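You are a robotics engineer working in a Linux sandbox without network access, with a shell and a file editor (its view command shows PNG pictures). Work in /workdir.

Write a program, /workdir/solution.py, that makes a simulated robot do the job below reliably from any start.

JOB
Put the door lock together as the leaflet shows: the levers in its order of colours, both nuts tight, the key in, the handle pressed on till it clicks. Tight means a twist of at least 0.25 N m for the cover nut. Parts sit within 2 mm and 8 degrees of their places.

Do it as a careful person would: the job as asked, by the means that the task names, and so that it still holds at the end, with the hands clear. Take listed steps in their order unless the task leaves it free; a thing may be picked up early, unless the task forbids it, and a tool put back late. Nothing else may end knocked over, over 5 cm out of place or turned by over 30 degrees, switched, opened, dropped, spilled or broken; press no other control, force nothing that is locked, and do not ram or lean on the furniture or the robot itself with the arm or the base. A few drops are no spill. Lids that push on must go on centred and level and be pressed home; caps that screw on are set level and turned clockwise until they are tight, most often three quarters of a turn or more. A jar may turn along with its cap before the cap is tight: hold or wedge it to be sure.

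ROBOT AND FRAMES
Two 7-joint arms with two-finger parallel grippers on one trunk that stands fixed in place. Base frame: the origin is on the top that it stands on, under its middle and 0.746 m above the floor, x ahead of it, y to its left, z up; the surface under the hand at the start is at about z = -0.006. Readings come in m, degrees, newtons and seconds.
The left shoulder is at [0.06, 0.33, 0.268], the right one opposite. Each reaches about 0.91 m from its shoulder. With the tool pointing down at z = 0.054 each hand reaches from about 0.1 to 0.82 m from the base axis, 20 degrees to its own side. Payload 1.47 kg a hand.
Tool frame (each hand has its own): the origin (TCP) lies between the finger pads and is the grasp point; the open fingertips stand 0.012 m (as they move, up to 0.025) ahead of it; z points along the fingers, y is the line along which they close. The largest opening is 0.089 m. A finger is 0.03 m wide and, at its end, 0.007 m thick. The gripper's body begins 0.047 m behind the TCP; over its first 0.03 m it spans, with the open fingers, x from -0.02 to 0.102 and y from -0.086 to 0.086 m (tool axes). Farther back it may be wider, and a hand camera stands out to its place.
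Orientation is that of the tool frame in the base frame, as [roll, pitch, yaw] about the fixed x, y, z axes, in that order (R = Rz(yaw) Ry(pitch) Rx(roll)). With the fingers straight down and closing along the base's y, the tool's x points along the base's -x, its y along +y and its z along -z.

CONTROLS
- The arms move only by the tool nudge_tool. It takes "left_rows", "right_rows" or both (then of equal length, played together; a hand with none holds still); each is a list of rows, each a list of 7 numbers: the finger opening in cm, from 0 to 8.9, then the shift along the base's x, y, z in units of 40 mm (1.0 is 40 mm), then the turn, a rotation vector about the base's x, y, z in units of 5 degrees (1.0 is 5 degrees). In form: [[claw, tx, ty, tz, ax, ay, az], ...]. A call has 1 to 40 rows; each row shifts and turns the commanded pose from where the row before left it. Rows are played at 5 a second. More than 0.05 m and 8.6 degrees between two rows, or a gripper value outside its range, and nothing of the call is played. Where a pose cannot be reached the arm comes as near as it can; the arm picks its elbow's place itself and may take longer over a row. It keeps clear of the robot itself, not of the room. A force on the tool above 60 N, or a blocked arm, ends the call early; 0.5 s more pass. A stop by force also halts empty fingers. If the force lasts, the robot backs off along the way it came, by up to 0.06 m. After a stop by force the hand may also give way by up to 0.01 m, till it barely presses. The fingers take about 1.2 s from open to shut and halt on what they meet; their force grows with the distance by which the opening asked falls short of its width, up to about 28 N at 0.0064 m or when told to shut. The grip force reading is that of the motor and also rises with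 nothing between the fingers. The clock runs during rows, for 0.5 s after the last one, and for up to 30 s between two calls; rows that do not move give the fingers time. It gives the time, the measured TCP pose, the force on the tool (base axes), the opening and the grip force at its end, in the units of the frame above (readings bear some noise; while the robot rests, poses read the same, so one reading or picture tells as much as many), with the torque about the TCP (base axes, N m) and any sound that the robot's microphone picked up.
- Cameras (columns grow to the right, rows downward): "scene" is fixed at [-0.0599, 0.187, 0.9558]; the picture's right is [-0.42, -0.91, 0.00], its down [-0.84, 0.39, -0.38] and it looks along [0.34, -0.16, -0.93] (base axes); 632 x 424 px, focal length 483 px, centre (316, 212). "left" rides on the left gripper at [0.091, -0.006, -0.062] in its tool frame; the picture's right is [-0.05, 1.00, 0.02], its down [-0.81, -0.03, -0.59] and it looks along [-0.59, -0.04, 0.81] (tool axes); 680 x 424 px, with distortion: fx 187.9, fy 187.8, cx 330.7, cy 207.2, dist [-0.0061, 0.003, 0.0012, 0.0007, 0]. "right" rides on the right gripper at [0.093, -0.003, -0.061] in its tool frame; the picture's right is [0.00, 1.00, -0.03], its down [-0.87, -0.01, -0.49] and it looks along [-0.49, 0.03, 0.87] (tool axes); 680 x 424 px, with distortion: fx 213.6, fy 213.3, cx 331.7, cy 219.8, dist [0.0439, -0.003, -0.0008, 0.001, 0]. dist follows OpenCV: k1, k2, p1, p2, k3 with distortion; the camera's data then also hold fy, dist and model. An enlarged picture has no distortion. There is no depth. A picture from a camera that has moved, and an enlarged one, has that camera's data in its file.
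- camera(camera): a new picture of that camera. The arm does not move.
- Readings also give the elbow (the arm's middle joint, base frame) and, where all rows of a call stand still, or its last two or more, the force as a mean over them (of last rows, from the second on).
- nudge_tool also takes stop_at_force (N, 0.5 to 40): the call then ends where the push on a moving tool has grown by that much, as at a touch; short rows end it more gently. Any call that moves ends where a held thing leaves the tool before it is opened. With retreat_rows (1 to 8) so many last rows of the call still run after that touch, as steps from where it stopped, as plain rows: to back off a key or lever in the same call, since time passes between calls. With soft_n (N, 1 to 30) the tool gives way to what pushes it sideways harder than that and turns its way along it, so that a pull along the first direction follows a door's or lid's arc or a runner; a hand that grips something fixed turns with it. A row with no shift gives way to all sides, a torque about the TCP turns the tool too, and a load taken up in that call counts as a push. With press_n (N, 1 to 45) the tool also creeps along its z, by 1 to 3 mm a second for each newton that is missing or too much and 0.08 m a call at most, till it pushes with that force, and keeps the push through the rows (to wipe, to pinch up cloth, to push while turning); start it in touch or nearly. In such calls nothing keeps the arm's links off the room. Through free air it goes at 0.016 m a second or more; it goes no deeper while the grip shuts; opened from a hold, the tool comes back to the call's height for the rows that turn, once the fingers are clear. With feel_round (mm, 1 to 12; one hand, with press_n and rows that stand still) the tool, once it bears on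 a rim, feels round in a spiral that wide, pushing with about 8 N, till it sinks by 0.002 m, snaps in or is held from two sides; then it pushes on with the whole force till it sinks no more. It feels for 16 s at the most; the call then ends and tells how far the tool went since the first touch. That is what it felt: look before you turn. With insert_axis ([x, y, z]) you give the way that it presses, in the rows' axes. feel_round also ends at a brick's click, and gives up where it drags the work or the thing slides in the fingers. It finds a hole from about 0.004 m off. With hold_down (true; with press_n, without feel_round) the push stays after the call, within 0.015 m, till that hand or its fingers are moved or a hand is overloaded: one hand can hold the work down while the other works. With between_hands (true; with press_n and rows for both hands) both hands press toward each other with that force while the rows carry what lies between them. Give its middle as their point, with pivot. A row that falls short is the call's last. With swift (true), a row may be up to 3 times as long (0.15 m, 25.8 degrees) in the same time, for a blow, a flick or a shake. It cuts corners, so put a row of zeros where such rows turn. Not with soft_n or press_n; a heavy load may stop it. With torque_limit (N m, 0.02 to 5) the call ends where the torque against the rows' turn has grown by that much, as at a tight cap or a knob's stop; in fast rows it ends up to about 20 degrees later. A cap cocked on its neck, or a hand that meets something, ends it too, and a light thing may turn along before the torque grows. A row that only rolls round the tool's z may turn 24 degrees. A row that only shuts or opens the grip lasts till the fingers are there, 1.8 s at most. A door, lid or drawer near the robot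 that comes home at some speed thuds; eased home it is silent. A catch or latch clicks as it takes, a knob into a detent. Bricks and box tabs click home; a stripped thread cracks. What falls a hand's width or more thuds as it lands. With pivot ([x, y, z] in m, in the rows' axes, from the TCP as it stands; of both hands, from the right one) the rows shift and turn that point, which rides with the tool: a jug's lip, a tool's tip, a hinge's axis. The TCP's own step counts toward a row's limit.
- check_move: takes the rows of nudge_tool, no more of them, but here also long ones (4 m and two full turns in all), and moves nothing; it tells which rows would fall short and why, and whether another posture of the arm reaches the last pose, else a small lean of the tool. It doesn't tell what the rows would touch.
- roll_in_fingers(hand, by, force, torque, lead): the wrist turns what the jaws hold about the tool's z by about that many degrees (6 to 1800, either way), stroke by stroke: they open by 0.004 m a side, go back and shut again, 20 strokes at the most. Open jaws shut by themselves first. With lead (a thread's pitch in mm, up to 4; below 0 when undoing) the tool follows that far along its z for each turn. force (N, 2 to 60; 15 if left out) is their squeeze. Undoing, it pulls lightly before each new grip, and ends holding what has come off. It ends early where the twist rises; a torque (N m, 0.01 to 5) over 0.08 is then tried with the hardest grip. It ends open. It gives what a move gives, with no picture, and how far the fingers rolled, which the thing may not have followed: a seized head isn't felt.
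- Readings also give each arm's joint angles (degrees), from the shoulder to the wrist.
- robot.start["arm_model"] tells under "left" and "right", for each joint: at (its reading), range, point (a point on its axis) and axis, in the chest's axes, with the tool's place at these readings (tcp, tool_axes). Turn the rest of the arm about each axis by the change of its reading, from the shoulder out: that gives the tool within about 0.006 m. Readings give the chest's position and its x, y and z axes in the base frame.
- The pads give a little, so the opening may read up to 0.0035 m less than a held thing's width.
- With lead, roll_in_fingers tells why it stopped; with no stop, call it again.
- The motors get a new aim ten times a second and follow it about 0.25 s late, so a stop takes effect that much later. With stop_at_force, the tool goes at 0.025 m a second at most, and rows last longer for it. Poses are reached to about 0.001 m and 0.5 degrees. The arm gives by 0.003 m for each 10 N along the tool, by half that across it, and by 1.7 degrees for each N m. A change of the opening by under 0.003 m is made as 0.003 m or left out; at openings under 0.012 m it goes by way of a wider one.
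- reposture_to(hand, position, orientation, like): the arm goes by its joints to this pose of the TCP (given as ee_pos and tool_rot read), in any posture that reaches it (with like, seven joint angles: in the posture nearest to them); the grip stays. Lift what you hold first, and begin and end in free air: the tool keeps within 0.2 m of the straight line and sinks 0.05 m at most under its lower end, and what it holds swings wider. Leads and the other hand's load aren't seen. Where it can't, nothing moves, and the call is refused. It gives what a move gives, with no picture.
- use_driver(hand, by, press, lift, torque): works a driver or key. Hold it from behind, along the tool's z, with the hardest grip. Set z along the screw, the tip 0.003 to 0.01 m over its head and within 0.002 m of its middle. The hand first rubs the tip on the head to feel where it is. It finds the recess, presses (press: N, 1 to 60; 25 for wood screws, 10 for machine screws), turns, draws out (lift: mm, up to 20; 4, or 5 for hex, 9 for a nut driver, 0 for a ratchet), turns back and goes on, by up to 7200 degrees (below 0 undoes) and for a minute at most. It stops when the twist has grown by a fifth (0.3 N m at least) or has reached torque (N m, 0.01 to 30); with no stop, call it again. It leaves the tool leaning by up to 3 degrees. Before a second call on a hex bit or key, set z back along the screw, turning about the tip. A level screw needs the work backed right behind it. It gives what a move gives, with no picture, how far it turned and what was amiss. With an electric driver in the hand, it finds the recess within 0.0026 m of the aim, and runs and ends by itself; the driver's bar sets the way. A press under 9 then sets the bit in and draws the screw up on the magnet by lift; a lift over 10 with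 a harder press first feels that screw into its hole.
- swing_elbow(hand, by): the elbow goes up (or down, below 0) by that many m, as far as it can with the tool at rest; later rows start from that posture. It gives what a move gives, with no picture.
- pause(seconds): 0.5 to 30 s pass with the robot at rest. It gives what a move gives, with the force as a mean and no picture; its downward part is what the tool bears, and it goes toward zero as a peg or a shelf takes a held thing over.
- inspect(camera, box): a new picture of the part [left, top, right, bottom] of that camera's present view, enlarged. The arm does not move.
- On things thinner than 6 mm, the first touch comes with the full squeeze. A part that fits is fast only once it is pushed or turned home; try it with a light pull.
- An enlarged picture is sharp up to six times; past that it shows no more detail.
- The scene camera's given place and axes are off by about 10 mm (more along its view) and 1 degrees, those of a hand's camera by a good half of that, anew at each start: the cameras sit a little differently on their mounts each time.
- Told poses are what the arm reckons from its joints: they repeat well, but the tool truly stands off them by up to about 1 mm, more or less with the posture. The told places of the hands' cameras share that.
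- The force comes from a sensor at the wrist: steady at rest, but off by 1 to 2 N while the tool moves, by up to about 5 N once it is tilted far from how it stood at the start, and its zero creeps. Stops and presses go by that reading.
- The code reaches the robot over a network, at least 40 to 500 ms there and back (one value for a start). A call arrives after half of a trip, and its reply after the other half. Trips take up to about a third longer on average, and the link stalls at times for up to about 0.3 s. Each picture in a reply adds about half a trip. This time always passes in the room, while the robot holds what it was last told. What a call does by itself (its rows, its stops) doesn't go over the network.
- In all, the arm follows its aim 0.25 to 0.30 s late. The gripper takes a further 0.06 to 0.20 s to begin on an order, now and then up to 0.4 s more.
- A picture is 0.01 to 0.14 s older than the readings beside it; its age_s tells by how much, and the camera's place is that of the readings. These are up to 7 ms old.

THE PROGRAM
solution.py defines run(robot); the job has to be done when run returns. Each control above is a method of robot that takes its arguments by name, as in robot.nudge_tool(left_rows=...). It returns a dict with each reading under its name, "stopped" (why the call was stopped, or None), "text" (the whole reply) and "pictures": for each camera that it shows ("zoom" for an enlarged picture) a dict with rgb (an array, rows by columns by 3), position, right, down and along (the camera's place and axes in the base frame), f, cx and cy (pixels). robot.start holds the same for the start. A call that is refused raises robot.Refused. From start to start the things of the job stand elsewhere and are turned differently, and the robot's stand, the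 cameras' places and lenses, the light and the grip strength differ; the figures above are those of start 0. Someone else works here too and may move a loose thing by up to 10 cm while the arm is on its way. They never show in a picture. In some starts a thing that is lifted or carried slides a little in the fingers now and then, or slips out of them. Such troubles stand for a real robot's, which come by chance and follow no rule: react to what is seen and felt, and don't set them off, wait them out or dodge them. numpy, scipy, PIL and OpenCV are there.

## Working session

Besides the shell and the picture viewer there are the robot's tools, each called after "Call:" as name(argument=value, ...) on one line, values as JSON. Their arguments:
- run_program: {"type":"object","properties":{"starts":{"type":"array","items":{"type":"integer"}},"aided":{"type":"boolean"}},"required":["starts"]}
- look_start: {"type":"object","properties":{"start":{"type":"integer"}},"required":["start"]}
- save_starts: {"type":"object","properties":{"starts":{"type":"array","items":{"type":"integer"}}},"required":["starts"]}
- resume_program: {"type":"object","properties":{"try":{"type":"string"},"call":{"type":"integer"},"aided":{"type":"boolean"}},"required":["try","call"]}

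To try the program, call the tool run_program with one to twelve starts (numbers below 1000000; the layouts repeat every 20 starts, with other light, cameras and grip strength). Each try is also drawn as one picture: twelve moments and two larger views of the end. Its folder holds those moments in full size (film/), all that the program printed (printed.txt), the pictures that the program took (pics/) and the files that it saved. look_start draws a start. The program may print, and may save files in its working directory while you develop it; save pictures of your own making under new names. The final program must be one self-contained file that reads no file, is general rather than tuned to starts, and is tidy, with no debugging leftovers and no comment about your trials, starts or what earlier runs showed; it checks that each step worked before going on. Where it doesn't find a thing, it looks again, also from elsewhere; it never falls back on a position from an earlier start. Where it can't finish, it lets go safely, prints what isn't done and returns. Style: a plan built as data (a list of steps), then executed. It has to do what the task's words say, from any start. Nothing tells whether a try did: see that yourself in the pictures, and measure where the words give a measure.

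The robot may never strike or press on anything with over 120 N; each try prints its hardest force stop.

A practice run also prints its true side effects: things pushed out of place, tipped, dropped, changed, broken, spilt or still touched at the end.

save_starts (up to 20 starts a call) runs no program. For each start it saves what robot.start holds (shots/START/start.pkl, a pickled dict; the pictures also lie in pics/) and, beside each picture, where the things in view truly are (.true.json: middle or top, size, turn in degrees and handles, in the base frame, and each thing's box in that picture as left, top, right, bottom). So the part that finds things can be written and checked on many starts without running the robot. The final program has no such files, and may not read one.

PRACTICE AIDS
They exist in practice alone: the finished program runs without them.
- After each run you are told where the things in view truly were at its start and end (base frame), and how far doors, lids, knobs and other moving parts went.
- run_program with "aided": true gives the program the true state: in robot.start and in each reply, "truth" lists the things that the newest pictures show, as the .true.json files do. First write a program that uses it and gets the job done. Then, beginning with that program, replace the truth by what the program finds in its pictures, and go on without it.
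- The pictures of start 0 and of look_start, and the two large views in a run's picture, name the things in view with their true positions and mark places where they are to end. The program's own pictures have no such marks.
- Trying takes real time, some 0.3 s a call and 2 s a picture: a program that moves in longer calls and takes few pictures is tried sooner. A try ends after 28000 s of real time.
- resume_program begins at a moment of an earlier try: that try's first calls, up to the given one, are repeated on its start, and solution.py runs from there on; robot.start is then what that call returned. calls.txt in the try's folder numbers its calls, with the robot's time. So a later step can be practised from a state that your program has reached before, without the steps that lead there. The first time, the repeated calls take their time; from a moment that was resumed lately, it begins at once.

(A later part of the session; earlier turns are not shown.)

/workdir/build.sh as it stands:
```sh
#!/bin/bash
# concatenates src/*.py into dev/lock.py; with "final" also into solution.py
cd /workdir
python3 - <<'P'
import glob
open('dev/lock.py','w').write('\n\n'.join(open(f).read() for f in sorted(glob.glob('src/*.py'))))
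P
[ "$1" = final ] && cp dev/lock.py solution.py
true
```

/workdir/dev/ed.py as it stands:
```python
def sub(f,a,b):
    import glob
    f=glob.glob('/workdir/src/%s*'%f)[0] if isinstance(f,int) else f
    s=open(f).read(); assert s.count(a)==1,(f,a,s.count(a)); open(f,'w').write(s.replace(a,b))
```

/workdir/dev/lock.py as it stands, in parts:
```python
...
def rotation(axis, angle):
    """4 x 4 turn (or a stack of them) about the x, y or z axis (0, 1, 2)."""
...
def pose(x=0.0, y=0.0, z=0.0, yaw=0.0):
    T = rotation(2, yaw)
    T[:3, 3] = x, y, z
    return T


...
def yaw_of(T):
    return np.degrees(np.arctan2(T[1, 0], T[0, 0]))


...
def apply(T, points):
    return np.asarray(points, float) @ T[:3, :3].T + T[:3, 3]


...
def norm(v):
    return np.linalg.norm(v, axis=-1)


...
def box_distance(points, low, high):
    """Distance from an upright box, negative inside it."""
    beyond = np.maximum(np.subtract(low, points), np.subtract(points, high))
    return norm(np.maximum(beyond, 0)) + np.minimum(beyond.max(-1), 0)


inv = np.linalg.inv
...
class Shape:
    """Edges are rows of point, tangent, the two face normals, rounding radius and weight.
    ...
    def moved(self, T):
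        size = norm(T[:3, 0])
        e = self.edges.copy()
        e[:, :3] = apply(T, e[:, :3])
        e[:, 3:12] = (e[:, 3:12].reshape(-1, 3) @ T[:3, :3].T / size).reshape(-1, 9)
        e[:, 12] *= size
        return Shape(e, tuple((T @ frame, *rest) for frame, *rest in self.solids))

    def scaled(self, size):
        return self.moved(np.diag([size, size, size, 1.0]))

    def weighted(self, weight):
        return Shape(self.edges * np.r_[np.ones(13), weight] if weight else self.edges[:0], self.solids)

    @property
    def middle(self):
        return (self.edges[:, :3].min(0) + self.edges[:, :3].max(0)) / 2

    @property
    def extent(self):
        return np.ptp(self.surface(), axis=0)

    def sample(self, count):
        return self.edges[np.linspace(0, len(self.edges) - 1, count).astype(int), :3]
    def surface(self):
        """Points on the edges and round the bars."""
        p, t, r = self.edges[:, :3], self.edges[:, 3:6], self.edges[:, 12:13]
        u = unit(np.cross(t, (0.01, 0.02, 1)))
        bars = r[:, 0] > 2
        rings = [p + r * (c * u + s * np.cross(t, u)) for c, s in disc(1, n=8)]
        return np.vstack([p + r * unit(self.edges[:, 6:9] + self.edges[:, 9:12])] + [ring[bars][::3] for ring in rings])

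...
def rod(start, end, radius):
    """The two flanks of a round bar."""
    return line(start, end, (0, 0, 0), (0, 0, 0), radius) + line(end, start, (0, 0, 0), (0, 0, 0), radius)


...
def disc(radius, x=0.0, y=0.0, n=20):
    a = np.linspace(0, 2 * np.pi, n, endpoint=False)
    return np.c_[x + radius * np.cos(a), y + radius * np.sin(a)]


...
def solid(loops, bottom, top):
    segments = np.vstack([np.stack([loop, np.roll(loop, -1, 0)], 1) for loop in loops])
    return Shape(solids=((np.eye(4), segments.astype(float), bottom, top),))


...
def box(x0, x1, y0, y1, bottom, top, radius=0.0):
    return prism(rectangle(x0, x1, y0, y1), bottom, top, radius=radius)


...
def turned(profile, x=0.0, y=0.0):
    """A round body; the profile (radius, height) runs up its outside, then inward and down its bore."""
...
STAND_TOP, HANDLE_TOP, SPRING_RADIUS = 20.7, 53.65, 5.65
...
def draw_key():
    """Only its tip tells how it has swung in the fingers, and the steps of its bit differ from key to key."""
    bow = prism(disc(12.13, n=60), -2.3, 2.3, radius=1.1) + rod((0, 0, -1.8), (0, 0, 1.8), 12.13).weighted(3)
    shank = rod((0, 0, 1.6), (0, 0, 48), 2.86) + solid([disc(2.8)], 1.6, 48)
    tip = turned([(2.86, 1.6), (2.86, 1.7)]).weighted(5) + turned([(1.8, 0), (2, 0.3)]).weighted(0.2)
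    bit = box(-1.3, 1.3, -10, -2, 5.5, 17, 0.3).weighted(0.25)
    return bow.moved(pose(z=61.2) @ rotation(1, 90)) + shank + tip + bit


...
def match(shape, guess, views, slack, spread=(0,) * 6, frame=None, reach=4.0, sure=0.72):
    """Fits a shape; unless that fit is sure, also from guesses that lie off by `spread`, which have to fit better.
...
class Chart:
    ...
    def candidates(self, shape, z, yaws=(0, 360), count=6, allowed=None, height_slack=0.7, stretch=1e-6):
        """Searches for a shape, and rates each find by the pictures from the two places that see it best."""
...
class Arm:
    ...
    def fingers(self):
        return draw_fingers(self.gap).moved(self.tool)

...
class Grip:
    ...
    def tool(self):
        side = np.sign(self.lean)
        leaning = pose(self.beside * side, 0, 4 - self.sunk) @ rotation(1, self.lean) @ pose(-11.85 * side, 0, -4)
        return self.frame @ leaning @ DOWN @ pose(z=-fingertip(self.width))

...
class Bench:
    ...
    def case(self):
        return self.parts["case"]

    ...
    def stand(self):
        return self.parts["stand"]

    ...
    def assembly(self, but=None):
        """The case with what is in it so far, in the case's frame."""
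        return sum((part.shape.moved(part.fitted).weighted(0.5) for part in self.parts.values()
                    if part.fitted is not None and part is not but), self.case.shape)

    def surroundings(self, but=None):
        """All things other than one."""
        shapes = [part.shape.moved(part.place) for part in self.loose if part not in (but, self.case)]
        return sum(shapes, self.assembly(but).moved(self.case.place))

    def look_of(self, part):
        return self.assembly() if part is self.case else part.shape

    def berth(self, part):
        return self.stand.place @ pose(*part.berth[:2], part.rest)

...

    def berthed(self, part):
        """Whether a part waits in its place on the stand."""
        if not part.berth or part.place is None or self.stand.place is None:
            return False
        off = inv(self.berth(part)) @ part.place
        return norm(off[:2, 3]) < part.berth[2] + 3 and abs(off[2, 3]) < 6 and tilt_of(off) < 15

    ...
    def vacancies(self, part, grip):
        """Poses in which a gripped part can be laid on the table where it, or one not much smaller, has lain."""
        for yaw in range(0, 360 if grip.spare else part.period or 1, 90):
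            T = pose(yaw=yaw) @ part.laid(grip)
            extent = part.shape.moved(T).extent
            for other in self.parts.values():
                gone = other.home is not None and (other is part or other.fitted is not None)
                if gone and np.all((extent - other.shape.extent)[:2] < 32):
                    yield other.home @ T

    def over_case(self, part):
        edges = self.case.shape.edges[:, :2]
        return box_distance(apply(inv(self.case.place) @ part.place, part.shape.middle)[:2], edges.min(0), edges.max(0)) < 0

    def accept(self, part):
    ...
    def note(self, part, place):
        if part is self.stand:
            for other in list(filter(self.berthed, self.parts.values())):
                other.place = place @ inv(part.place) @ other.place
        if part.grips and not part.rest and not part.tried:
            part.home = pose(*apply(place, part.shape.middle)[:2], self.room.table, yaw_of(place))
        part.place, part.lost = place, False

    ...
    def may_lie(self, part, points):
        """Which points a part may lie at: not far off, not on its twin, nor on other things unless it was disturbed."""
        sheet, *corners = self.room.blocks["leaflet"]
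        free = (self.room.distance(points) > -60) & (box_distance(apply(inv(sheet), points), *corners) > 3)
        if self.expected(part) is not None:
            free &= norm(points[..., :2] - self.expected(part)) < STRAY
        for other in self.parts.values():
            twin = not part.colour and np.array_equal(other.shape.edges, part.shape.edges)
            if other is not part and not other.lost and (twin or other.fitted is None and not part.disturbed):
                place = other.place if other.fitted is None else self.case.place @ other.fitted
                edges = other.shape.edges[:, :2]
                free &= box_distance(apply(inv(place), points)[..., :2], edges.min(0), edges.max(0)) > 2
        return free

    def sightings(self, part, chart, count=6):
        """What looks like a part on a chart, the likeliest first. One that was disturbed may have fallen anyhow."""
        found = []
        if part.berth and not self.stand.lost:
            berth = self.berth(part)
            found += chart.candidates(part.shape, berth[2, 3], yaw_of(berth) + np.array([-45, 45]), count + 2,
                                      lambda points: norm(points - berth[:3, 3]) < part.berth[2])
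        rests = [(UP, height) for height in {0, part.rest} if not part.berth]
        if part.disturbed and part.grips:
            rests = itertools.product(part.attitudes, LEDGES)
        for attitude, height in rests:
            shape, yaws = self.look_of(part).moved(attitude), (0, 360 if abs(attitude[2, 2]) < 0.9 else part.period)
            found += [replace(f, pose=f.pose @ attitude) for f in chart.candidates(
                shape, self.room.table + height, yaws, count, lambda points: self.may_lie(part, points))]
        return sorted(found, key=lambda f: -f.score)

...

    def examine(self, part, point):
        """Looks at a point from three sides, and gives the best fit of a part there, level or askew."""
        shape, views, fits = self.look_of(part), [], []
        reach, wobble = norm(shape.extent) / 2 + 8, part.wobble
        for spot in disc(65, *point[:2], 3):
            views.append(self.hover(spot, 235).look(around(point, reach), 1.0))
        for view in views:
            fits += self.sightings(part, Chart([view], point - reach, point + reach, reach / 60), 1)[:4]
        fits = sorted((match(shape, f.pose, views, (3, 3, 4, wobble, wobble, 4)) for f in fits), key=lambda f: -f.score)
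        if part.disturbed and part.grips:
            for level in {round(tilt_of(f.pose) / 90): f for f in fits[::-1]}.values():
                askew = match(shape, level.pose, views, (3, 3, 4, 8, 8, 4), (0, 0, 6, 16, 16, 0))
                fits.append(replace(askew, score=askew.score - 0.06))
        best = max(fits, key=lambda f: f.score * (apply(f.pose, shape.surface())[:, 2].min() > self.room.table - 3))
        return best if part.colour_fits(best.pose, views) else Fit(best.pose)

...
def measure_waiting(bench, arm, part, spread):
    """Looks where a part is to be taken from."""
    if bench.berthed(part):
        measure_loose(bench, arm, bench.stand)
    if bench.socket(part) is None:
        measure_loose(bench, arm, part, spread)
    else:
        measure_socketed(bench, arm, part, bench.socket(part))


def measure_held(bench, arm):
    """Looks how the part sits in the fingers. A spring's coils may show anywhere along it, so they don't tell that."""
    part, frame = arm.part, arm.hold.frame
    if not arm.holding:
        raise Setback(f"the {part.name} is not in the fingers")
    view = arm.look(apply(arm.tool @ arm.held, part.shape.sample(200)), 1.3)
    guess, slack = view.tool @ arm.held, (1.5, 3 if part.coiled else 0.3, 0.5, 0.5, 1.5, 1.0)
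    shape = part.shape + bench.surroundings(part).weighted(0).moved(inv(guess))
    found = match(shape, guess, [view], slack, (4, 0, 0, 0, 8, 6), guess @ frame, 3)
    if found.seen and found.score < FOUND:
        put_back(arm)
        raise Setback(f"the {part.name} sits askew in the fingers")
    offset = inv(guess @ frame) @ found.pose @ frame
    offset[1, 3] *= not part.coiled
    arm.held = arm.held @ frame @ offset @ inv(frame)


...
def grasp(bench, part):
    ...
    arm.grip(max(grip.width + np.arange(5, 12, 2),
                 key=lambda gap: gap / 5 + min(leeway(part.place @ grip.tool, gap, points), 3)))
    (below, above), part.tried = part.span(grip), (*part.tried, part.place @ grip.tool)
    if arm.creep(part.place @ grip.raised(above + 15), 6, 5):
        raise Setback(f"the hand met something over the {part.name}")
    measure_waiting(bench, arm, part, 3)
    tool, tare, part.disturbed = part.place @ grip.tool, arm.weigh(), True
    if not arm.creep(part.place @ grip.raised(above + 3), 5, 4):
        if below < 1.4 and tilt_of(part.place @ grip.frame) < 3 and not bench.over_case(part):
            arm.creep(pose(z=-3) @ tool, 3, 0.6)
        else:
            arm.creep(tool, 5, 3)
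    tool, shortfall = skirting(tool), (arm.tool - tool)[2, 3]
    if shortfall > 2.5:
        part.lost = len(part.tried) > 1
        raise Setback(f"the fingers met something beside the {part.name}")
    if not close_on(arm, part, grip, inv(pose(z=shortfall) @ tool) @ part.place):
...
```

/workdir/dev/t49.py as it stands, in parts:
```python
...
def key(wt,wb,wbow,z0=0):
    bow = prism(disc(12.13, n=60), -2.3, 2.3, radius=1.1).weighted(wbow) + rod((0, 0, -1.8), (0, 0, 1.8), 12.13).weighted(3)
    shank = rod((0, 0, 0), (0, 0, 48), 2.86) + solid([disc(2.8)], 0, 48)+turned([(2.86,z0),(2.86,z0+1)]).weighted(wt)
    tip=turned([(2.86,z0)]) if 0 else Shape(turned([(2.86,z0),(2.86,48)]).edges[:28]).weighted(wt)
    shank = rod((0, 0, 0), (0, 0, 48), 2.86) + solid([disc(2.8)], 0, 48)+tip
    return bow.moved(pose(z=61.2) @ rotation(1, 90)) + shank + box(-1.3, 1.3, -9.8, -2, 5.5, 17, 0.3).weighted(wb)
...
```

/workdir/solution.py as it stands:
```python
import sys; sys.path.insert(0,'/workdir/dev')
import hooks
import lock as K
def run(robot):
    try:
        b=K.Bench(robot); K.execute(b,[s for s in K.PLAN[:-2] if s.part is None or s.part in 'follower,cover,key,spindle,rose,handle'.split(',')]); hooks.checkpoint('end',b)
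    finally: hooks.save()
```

```bash
cd /workdir/dev && export OMP_NUM_THREADS=1 && for p in key spindle handle spring follower spacer "first nut" "second nut" rose; do echo -n "$p: "; for d in ../runs/0{44,45,46,47,48,49,50,51}*; do grep -m1 "cand $p" $d/log.txt | sed 's/.*cand [a-z ]* \([0-9.]*\)(.*/\1/' | tr '\n' ' '; done; echo; done; python - <<'P'
from ed import sub
sub(35,'''    """Only its tip tells how it has swung in the fingers, and the steps of its bit differ from key to key."""
''','''    """The steps of the bit differ from key to key, so it counts for little."""
''')
sub(35,'''    shank = rod((0, 0, 1.6), (0, 0, 48), 2.86) + solid([disc(2.8)], 1.6, 48)
    tip = turned([(2.86, 1.6), (2.86, 1.7)]).weighted(5) + turned([(1.8, 0), (2, 0.3)]).weighted(0.2)
    bit = box(-1.3, 1.3, -10, -2, 5.5, 17, 0.3).weighted(0.25)
    return bow.moved(pose(z=61.2) @ rotation(1, 90)) + shank + tip + bit''','''    shank = rod((0, 0, 2.6), (0, 0, 48), 2.86) + solid([disc(2.8)], 1.6, 48) + turned([(1.8, 0), (2.86, 1.6), (2.86, 1.7)])
    bit = box(-1.3, 1.3, -10, -2, 5.5, 17, 0.3).weighted(0.4)
    return bow.moved(pose(z=61.2) @ rotation(1, 90)) + shank + bit''')
sub(30,'''    @property
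    def middle(self):''','''    def stressed(self, height, weight):
        """The same with more weight on the edges below a height."""
        return self + Shape(self.edges[self.edges[:, 2] < height]).weighted(weight - 1)

    @property
    def middle(self):''')
sub(70,'''    """Looks how the part sits in the fingers. A spring's coils may show anywhere along it, so they don't tell that."""
''','''    """Looks how the part sits in the fingers.

    Only a shaft's tip tells how it has swung. A spring's coils may show anywhere along it, and tell nothing that way.
    """
''')
sub(70,'''    shape = part.shape + bench.surroundings(part).weighted(0).moved(inv(guess))
''','''    shape = part.shape.stressed(2, 5 if part.socketed else 1) + bench.surroundings(part).weighted(0).moved(inv(guess))
''')
sub(65,'''    def over_case(self, part):
        edges = self.case.shape.edges[:, :2]
        return box_distance(apply(inv(self.case.place) @ part.place, part.shape.middle)[:2], edges.min(0), edges.max(0)) < 0
''','''    def beside(self, thing, points):
        """How far points are beside a thing, seen from above."""
        place, edges = thing.place if thing.fitted is None else self.case.place @ thing.fitted, thing.shape.edges[:, :2]
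        return box_distance(apply(inv(place), points)[..., :2], edges.min(0), edges.max(0))
''')
sub(65,'''                place = other.place if other.fitted is None else self.case.place @ other.fitted
                edges = other.shape.edges[:, :2]
                free &= box_distance(apply(inv(place), points)[..., :2], edges.min(0), edges.max(0)) > 2
''','''                free &= self.beside(other, points) > 2
''')
sub(70,"and not bench.over_case(part):","and bench.beside(bench.case, tool[:3, 3]) > 0:")
sub(65,'''    def examine(self, part, point):''','''    def doubt(self, part, place):
        """How much it speaks against a pose that the part would be in the table, or hover over it."""
        points = apply(place, part.shape.surface())
        height = points[:, 2].min() - self.room.table
        borne = any(not thing.lost and self.beside(thing, points).min() < 0 for thing in (self.case, self.stand))
        return 0.3 * (height < -3) + 0.15 * (not borne and height > 3 + (0 if part.berth else part.rest))

    def examine(self, part, point):''')
sub(65,'''        best = max(fits, key=lambda f: f.score * (apply(f.pose, shape.surface())[:, 2].min() > self.room.table - 3))
''','''        best = max((replace(f, score=f.score - self.doubt(part, f.pose)) for f in fits), key=lambda f: f.score)
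''')
P
cd .. && ./build.sh && cd dev && sed -i 's/S=key(\*par).scaled(H\[k\[0\],k\[1\],.size.\])/S=list_parts(H[k[0],k[1],"size"])[k[2]].shape.stressed(2,5)/; s/for par in .*/for par in (1,):/; s/if k\[2\]==.key.:/if k[2] in ("key","spindle"):/' t49.py && python t49.py
```

```text
key: 0.70 0.52 0.67 0.61 0.51 0.73 0.62 0.68 0.60 0.57 0.70 0.67 0.69 0.60 0.56 0.58 0.69 0.52 0.48 0.70 0.62 0.65 0.53 0.39 
spindle: 0.54 0.52 0.53 0.64 0.51 0.57 0.53 0.59 0.65 0.55 0.56 0.64 0.49 0.60 0.49 0.50 0.58 0.54 0.52 0.56 0.66 0.64 0.59 0.55 
handle: 0.58 0.64 0.57 0.59 0.62 0.61 0.57 0.66 0.69 0.55 0.72 0.68 0.56 0.66 0.58 0.46 0.65 0.51 0.58 0.68 0.66 0.58 0.68 0.56 
spring: 0.48 0.50 0.46 0.37 0.52 0.64 0.50 0.40 0.61 0.59 0.56 0.61 0.50 0.57 0.57 0.60 0.41 0.60 0.57 0.54 0.59 0.49 0.39 0.61 
follower: 0.70 0.77 0.75 0.75 0.70 0.72 0.68 0.38 0.70 0.70 0.74 0.68 0.66 0.67 0.65 0.64 0.36 0.68 0.65 0.75 0.67 0.66 0.38 0.69 
spacer: 0.81 0.85 0.82 0.82 0.78 0.84 0.80 0.87 0.90 0.81 0.82 0.80 0.81 0.83 0.81 0.79 0.88 0.81 0.67 0.82 0.87 0.79 0.87 0.81 
first nut: 0.78 0.83 0.76 0.79 0.77 0.80 0.76 0.79 0.80 0.81 0.83 0.77 0.68 0.83 0.83 0.83 0.80 0.82 0.52 0.83 0.78 0.77 0.76 0.81 
second nut: 0.76 0.80 0.76 0.78 0.72 0.80 0.74 0.72 0.80 0.81 0.77 0.73 0.65 0.77 0.82 0.82 0.72 0.81 0.50 0.76 0.72 0.75 0.72 0.80 
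rose: 0.63 0.57 0.55 0.55 0.64 0.62 0.56 0.54 0.54 0.64 0.59 0.58 0.51 0.71 0.64 0.63 0.53 0.63 0.60 0.59 0.59 0.62 0.53 0.64 
1
62 -90  | 0.62 tip -0.3, 0.2 sw  0.3 z-0.0 | 0.54 tip -0.6, 0.5 sw -0.5 z 0.1 | 0.64 tip  4.1, 1.0 sw -1.1 z 0.1 | 0.40 tip -1.3, 1.1 sw -0.5 z 0.0
62 0  | 0.85 tip -0.8, 0.3 sw  0.1 z 0.0 | 0.82 tip -0.8, 0.2 sw  0.2 z-0.0 | 0.79 tip -0.8, 0.2 sw  0.2 z-0.0
78 90  | 0.81 tip -0.4, 0.3 sw  0.8 z-0.1 | 0.86 tip -0.4, 0.3 sw  0.8 z-0.1 | 0.56 tip -0.3, 0.3 sw  0.8 z-0.1
78 0  | 0.60 tip -0.0,-0.0 sw  1.9 z 0.1 | 0.76 tip  0.0,-0.1 sw  2.0 z 0.0 | 0.75 tip -0.0, 0.1 sw  2.0 z-0.0
100 90  | 0.82 tip  0.2, 0.1 sw  0.3 z-0.1 | 0.78 tip  0.4, 0.3 sw  0.1 z-0.1 | 0.75 tip  0.4, 0.2 sw  0.1 z-0.1
100 0  | 0.79 tip -1.0,-0.1 sw  0.5 z-0.0 | 0.75 tip -0.9, 0.0 sw  0.3 z-0.1 | 0.74 tip -0.6, 0.0 sw  0.0 z-0.1
108 -90  | 0.64 tip -1.0, 0.0 sw -0.2 z 0.1 | 0.74 tip -0.9, 0.0 sw -0.3 z 0.6 | 0.77 tip -0.9,-0.0 sw -0.2 z 0.8 | 0.83 tip -0.9,-0.0 sw -0.2 z 1.0
115 90  | 0.57 tip  0.4, 0.5 sw  0.1 z-0.1 | 0.81 tip  0.5, 0.4 sw  0.2 z-0.1 | 0.75 tip  0.4, 0.5 sw  0.3 z-0.2
115 0  | 0.78 tip  0.8, 0.3 sw -0.0 z-0.1 | 0.78 tip  0.7, 0.3 sw  0.5 z-0.3 | 0.76 tip  0.6, 0.2 sw  0.5 z-0.4
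103 90  | 0.72 tip  0.8, 0.2 sw -0.4 z-0.0 | 0.87 tip  0.7, 0.3 sw  0.9 z-0.1 | 0.62 tip  0.7, 0.2 sw  1.1 z-0.0
103 0  | 0.67 tip -0.4, 0.5 sw  0.7 z-0.1 | 0.73 tip -0.4, 0.4 sw  0.5 z-0.1 | 0.71 tip -0.4, 0.3 sw  0.5 z-0.1
107 90  | 0.82 tip -1.1,-0.0 sw  0.5 z 0.0 | 0.65 tip -0.6,-0.0 sw  0.2 z 0.2 | 0.81 tip -1.1, 0.1 sw  0.6 z 0.2 | 0.39 tip -6.3, 0.2 sw  0.5 z 0.6
116 -90  | 0.64 tip -0.4,-0.0 sw -0.1 z 0.1 | 0.63 tip -0.4,-0.0 sw -0.1 z 0.2 | 0.67 tip -0.4,-0.0 sw -0.1 z 0.3 | 0.65 tip  0.4,-0.0 sw  0.1 z 0.4
116 0  | 0.87 tip -0.3, 0.1 sw  0.2 z-0.0 | 0.87 tip -0.3, 0.0 sw  0.3 z-0.1 | 0.83 tip -0.3,-0.0 sw  0.2 z-0.0
101 -90  | 0.66 tip  0.1,-0.2 sw  0.7 z 0.1 | 0.76 tip  0.2,-0.0 sw  1.1 z 0.3 | 0.59 tip  0.3,-0.1 sw  1.2 z 0.4
101 0  | 0.74 tip -0.9,-0.0 sw  0.6 z-0.0 | 0.71 tip -1.0, 0.1 sw  0.8 z-0.1 | 0.70 tip -1.0, 0.1 sw  0.9 z-0.2
104 90  | 0.64 tip  0.6, 0.2 sw  0.7 z-0.3 | 0.90 tip  0.7, 0.2 sw  0.7 z-0.1 | 0.69 tip  0.7, 0.2 sw  0.8 z-0.0 | 0.75 tip  0.8, 0.3 sw  0.9 z 0.0
104 0  | 0.84 tip -0.6, 0.4 sw  0.2 z 0.1 | 0.76 tip -0.6, 0.4 sw  0.3 z 0.2 | 0.80 tip -0.6, 0.3 sw  0.4 z 0.3
105 -90  | 0.61 tip -0.7, 0.1 sw  1.0 z-0.0 | 0.75 tip -0.6, 0.3 sw  1.0 z-0.0 | 0.54 tip -0.4, 0.4 sw  1.0 z-0.0 | 0.46 tip -0.5,-0.1 sw  1.1 z 0.0
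105 0  | 0.67 tip -0.1,-0.1 sw  0.2 z-0.1 | 0.79 tip  0.3, 0.0 sw  0.7 z-0.3 | 0.73 tip  0.2, 0.0 sw  0.8 z-0.3
106 -90  | 0.80 tip -0.3,-0.4 sw  0.8 z-0.2 | 0.79 tip -0.5,-0.4 sw  1.0 z-0.1 | 0.56 tip -0.3,-0.5 sw  0.8 z-0.2
106 0  | 0.84 tip -0.2, 0.3 sw  0.6 z-0.1 | 0.85 tip -0.2, 0.2 sw  0.6 z-0.2 | 0.76 tip -0.2, 0.1 sw  0.5 z-0.2
109 -90  | 0.76 tip  0.2,-0.1 sw  1.0 z-0.2 | 0.66 tip  1.1, 0.0 sw  1.1 z-0.3 | 0.62 tip  1.2,-0.0 sw  1.0 z-0.4 | 0.54 tip  1.3,-0.1 sw  1.7 z-0.5
109 0  | 0.74 tip  0.9,-0.2 sw  0.6 z-0.2 | 0.72 tip  0.8,-0.2 sw  1.0 z-0.2 | 0.73 tip  2.5, 0.1 sw -0.4 z-0.3 | 0.80 tip  4.8,-0.0 sw -2.7 z-0.2
```

```bash
cd /workdir/dev && export OMP_NUM_THREADS=1 && grep -h "cand spring\|EXAMINED spring\|spring:" ../runs/051_start101/log.txt | cut -c1-170 | head; grep -h "cand spring\|EXAMINED spring\|spring:" ../runs/050_start101/log.txt | cut -c1-170| head -8; python - <<'P'
from ed import sub
sub(65,'''            berth = self.berth(part)
            found += chart.candidates(part.shape, berth[2, 3], yaw_of(berth) + np.array([-45, 45]), count + 2,
                                      lambda points: norm(points - berth[:3, 3]) < part.berth[2])''',
'''            berth = self.berth(part)
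            found += chart.candidates(self.look_of(part, berth), berth[2, 3], yaw_of(berth) + np.array([-45, 45]),
                                      count + 2, lambda points: norm(points - berth[:3, 3]) < part.berth[2])''')
sub(65,'''    def look_of(self, part):
        return self.assembly() if part is self.case else part.shape
''','''    def look_of(self, part, place=None):
        """What shows of a thing: the case with its contents, and a shaft as far as it stands out of the stand."""
        if part.socketed and self.berthed(part, place):
            return part.shape.stressed(STAND_TOP - part.rest, 0)
        return self.assembly() if part is self.case else part.shape
''')
sub(30,'''        """The same with more weight on the edges below a height."""
        return self + Shape(self.edges[self.edges[:, 2] < height]).weighted(weight - 1)
''','''        """The same with another weight on the edges below a height."""
        low = self.edges[:, 2] < height
        return Shape(self.edges[~low], self.solids) + Shape(self.edges[low]).weighted(weight)
''')
sub(65,'''    def berthed(self, part):
        """Whether a part waits in its place on the stand."""
        if not part.berth or part.place is None or self.stand.place is None:
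            return False
        off = inv(self.berth(part)) @ part.place
''','''    def berthed(self, part, place):
        """Whether a place is the one on the stand where a part waits."""
        if not part.berth or place is None or self.stand.place is None:
            return False
        off = inv(self.berth(part)) @ place
''')
sub(65,'''        if part is self.stand:
            for other in list(filter(self.berthed, self.parts.values())):
                other.place''','''        for other in self.parts.values():
            if part is self.stand and self.berthed(other, other.place):
                other.place''')
sub(70,"if bench.berthed(part):","if bench.berthed(part, part.place):")
sub(65,'''        shape, views, fits = self.look_of(part), [], []
        reach, wobble = norm(shape.extent) / 2 + 8, part.wobble
''','''        views, fits = [], []
        reach, slack = norm(part.shape.extent) / 2 + 8, (3, 3, 4, part.wobble, part.wobble, 4)
''')
sub(65,'''        fits = sorted((match(shape, f.pose, views, (3, 3, 4, wobble, wobble, 4)) for f in fits), key=lambda f: -f.score)
''','''        fits = sorted((match(self.look_of(part, f.pose), f.pose, views, slack) for f in fits), key=lambda f: -f.score)
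''')
sub(65,"askew = match(shape, level.pose,","askew = match(part.shape, level.pose,")
P
cd .. && ./build.sh && grep -n "berthed" dev/lock.py; grep -n "SEEK" runs/051_start10*/log.txt | head -4
```

```text
   cand spring 0.39(385,-302,20 y-86 t0) 0.37(385,-294,20 y-86 t0) 0.34(387,-306,20 y-83 t0) 0.31(384,-290,20 y-85 t0) 0.31(382,-300,20 y-90 t0) 1s
   cand spring 0.42(384,-293,20 y-85 t0) 0.36(388,-301,20 y-90 t0) 0.29(390,-295,20 y-99 t0) 0.29(381,-285,20 y-81 t0) 0.29(384,-312,20 y-89 t0) 1s
   cand spring 0.59(386,-298,20 y-86 t0) 0.53(387,-301,20 y-86 t0) 0.51(386,-295,20 y-86 t0) 0s
   cand spring 0.46(385,-300,20 y-89 t0) 0.45(385,-297,20 y-88 t0) 0.41(385,-294,20 y-88 t0) 0s
   cand spring 0.60(386,-298,20 y-90 t0) 0.55(386,-301,20 y-89 t0) 0.51(386,-295,20 y-89 t0) 0s
   EXAMINED spring at [ 384. -293.   20.] -> 0.53 [ 386.  -298.5   20.9] up [-0. -0.  1.] low 22.8 v73 4s
   cand spring 0.41(385,-301,20 y-86 t0) 0.36(385,-295,20 y-88 t0) 0.33(382,-300,20 y-90 t0) 0.31(384,-306,20 y-89 t0) 0.30(386,-289,20 y-82 t0) 2s
      fit134 v97 spring: 0.60 seen 333 [-0.12 -0.2  -0.   -0.   -0.02 -1.4 ] 2.6s 
      fit136 v99 spring: 0.71 seen 335 [ 2.88  0.01 -0.01  0.02 -0.14 -0.59] 2.7s 
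      fit137 v100 spring: 0.68 seen 319 [-0.82 -0.65 -0.14  0.12 -0.12  0.11] 2.7s 
      fit138 v101 spring: 0.70 seen 319 [-0.78 -0.15 -0.11  0.11 -0.04  0.15] 2.9s 
      fit140 v103 spring: 0.68 seen 321 [-0.74 -0.29 -0.04  0.14  0.01 -0.05] 2.5s 
      fit143 v106 spring: 0.65 seen 339 [ 0.41  0.61 -0.06 -0.    0.04 -2.21] 2.4s 
1371:        if part.socketed and self.berthed(part, place):
1384:    def berthed(self, part, place):
1419:            if part is self.stand and self.berthed(other, other.place):
1765:    if bench.berthed(part, part.place):
runs/051_start101/log.txt:37:   SEEK follower 30
runs/051_start101/log.txt:200:   SEEK spring 67
runs/051_start104/log.txt:39:   SEEK key 34
runs/051_start104/log.txt:305:   SEEK key 91
```

```bash
cd /workdir; ls; wc -l src/*; cat build.sh; ls runs | tail -20
```

```text
build.sh
dev
pics
runs
shots
solution.py
src
start0
    82 src/10_geometry.py
    84 src/20_kinematics.py
   177 src/30_shapes.py
   158 src/35_drawings.py
   159 src/40_vision.py
    89 src/45_search.py
   128 src/50_room.py
   204 src/55_arm.py
   215 src/60_parts.py
   330 src/65_bench.py
   382 src/70_steps.py
    90 src/72_both_hands.py
   107 src/75_nuts.py
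    84 src/80_plan.py
  2289 total
#!/bin/bash
# concatenates src/*.py into dev/lock.py; with "final" also into solution.py
cd /workdir
python3 - <<'P'
import glob
open('dev/lock.py','w').write('\n\n'.join(open(f).read() for f in sorted(glob.glob('src/*.py'))))
P
[ "$1" = final ] && cp dev/lock.py solution.py
true
045_start100
045_start108
045_start115
046_start101
046_start103
046_start104
046_start106
046_start107
046_start116
047_start29
048_start37
049_start37
050_start101
050_start104
050_start105
050_start106
050_start107
050_start109
051_start101
051_start104
```

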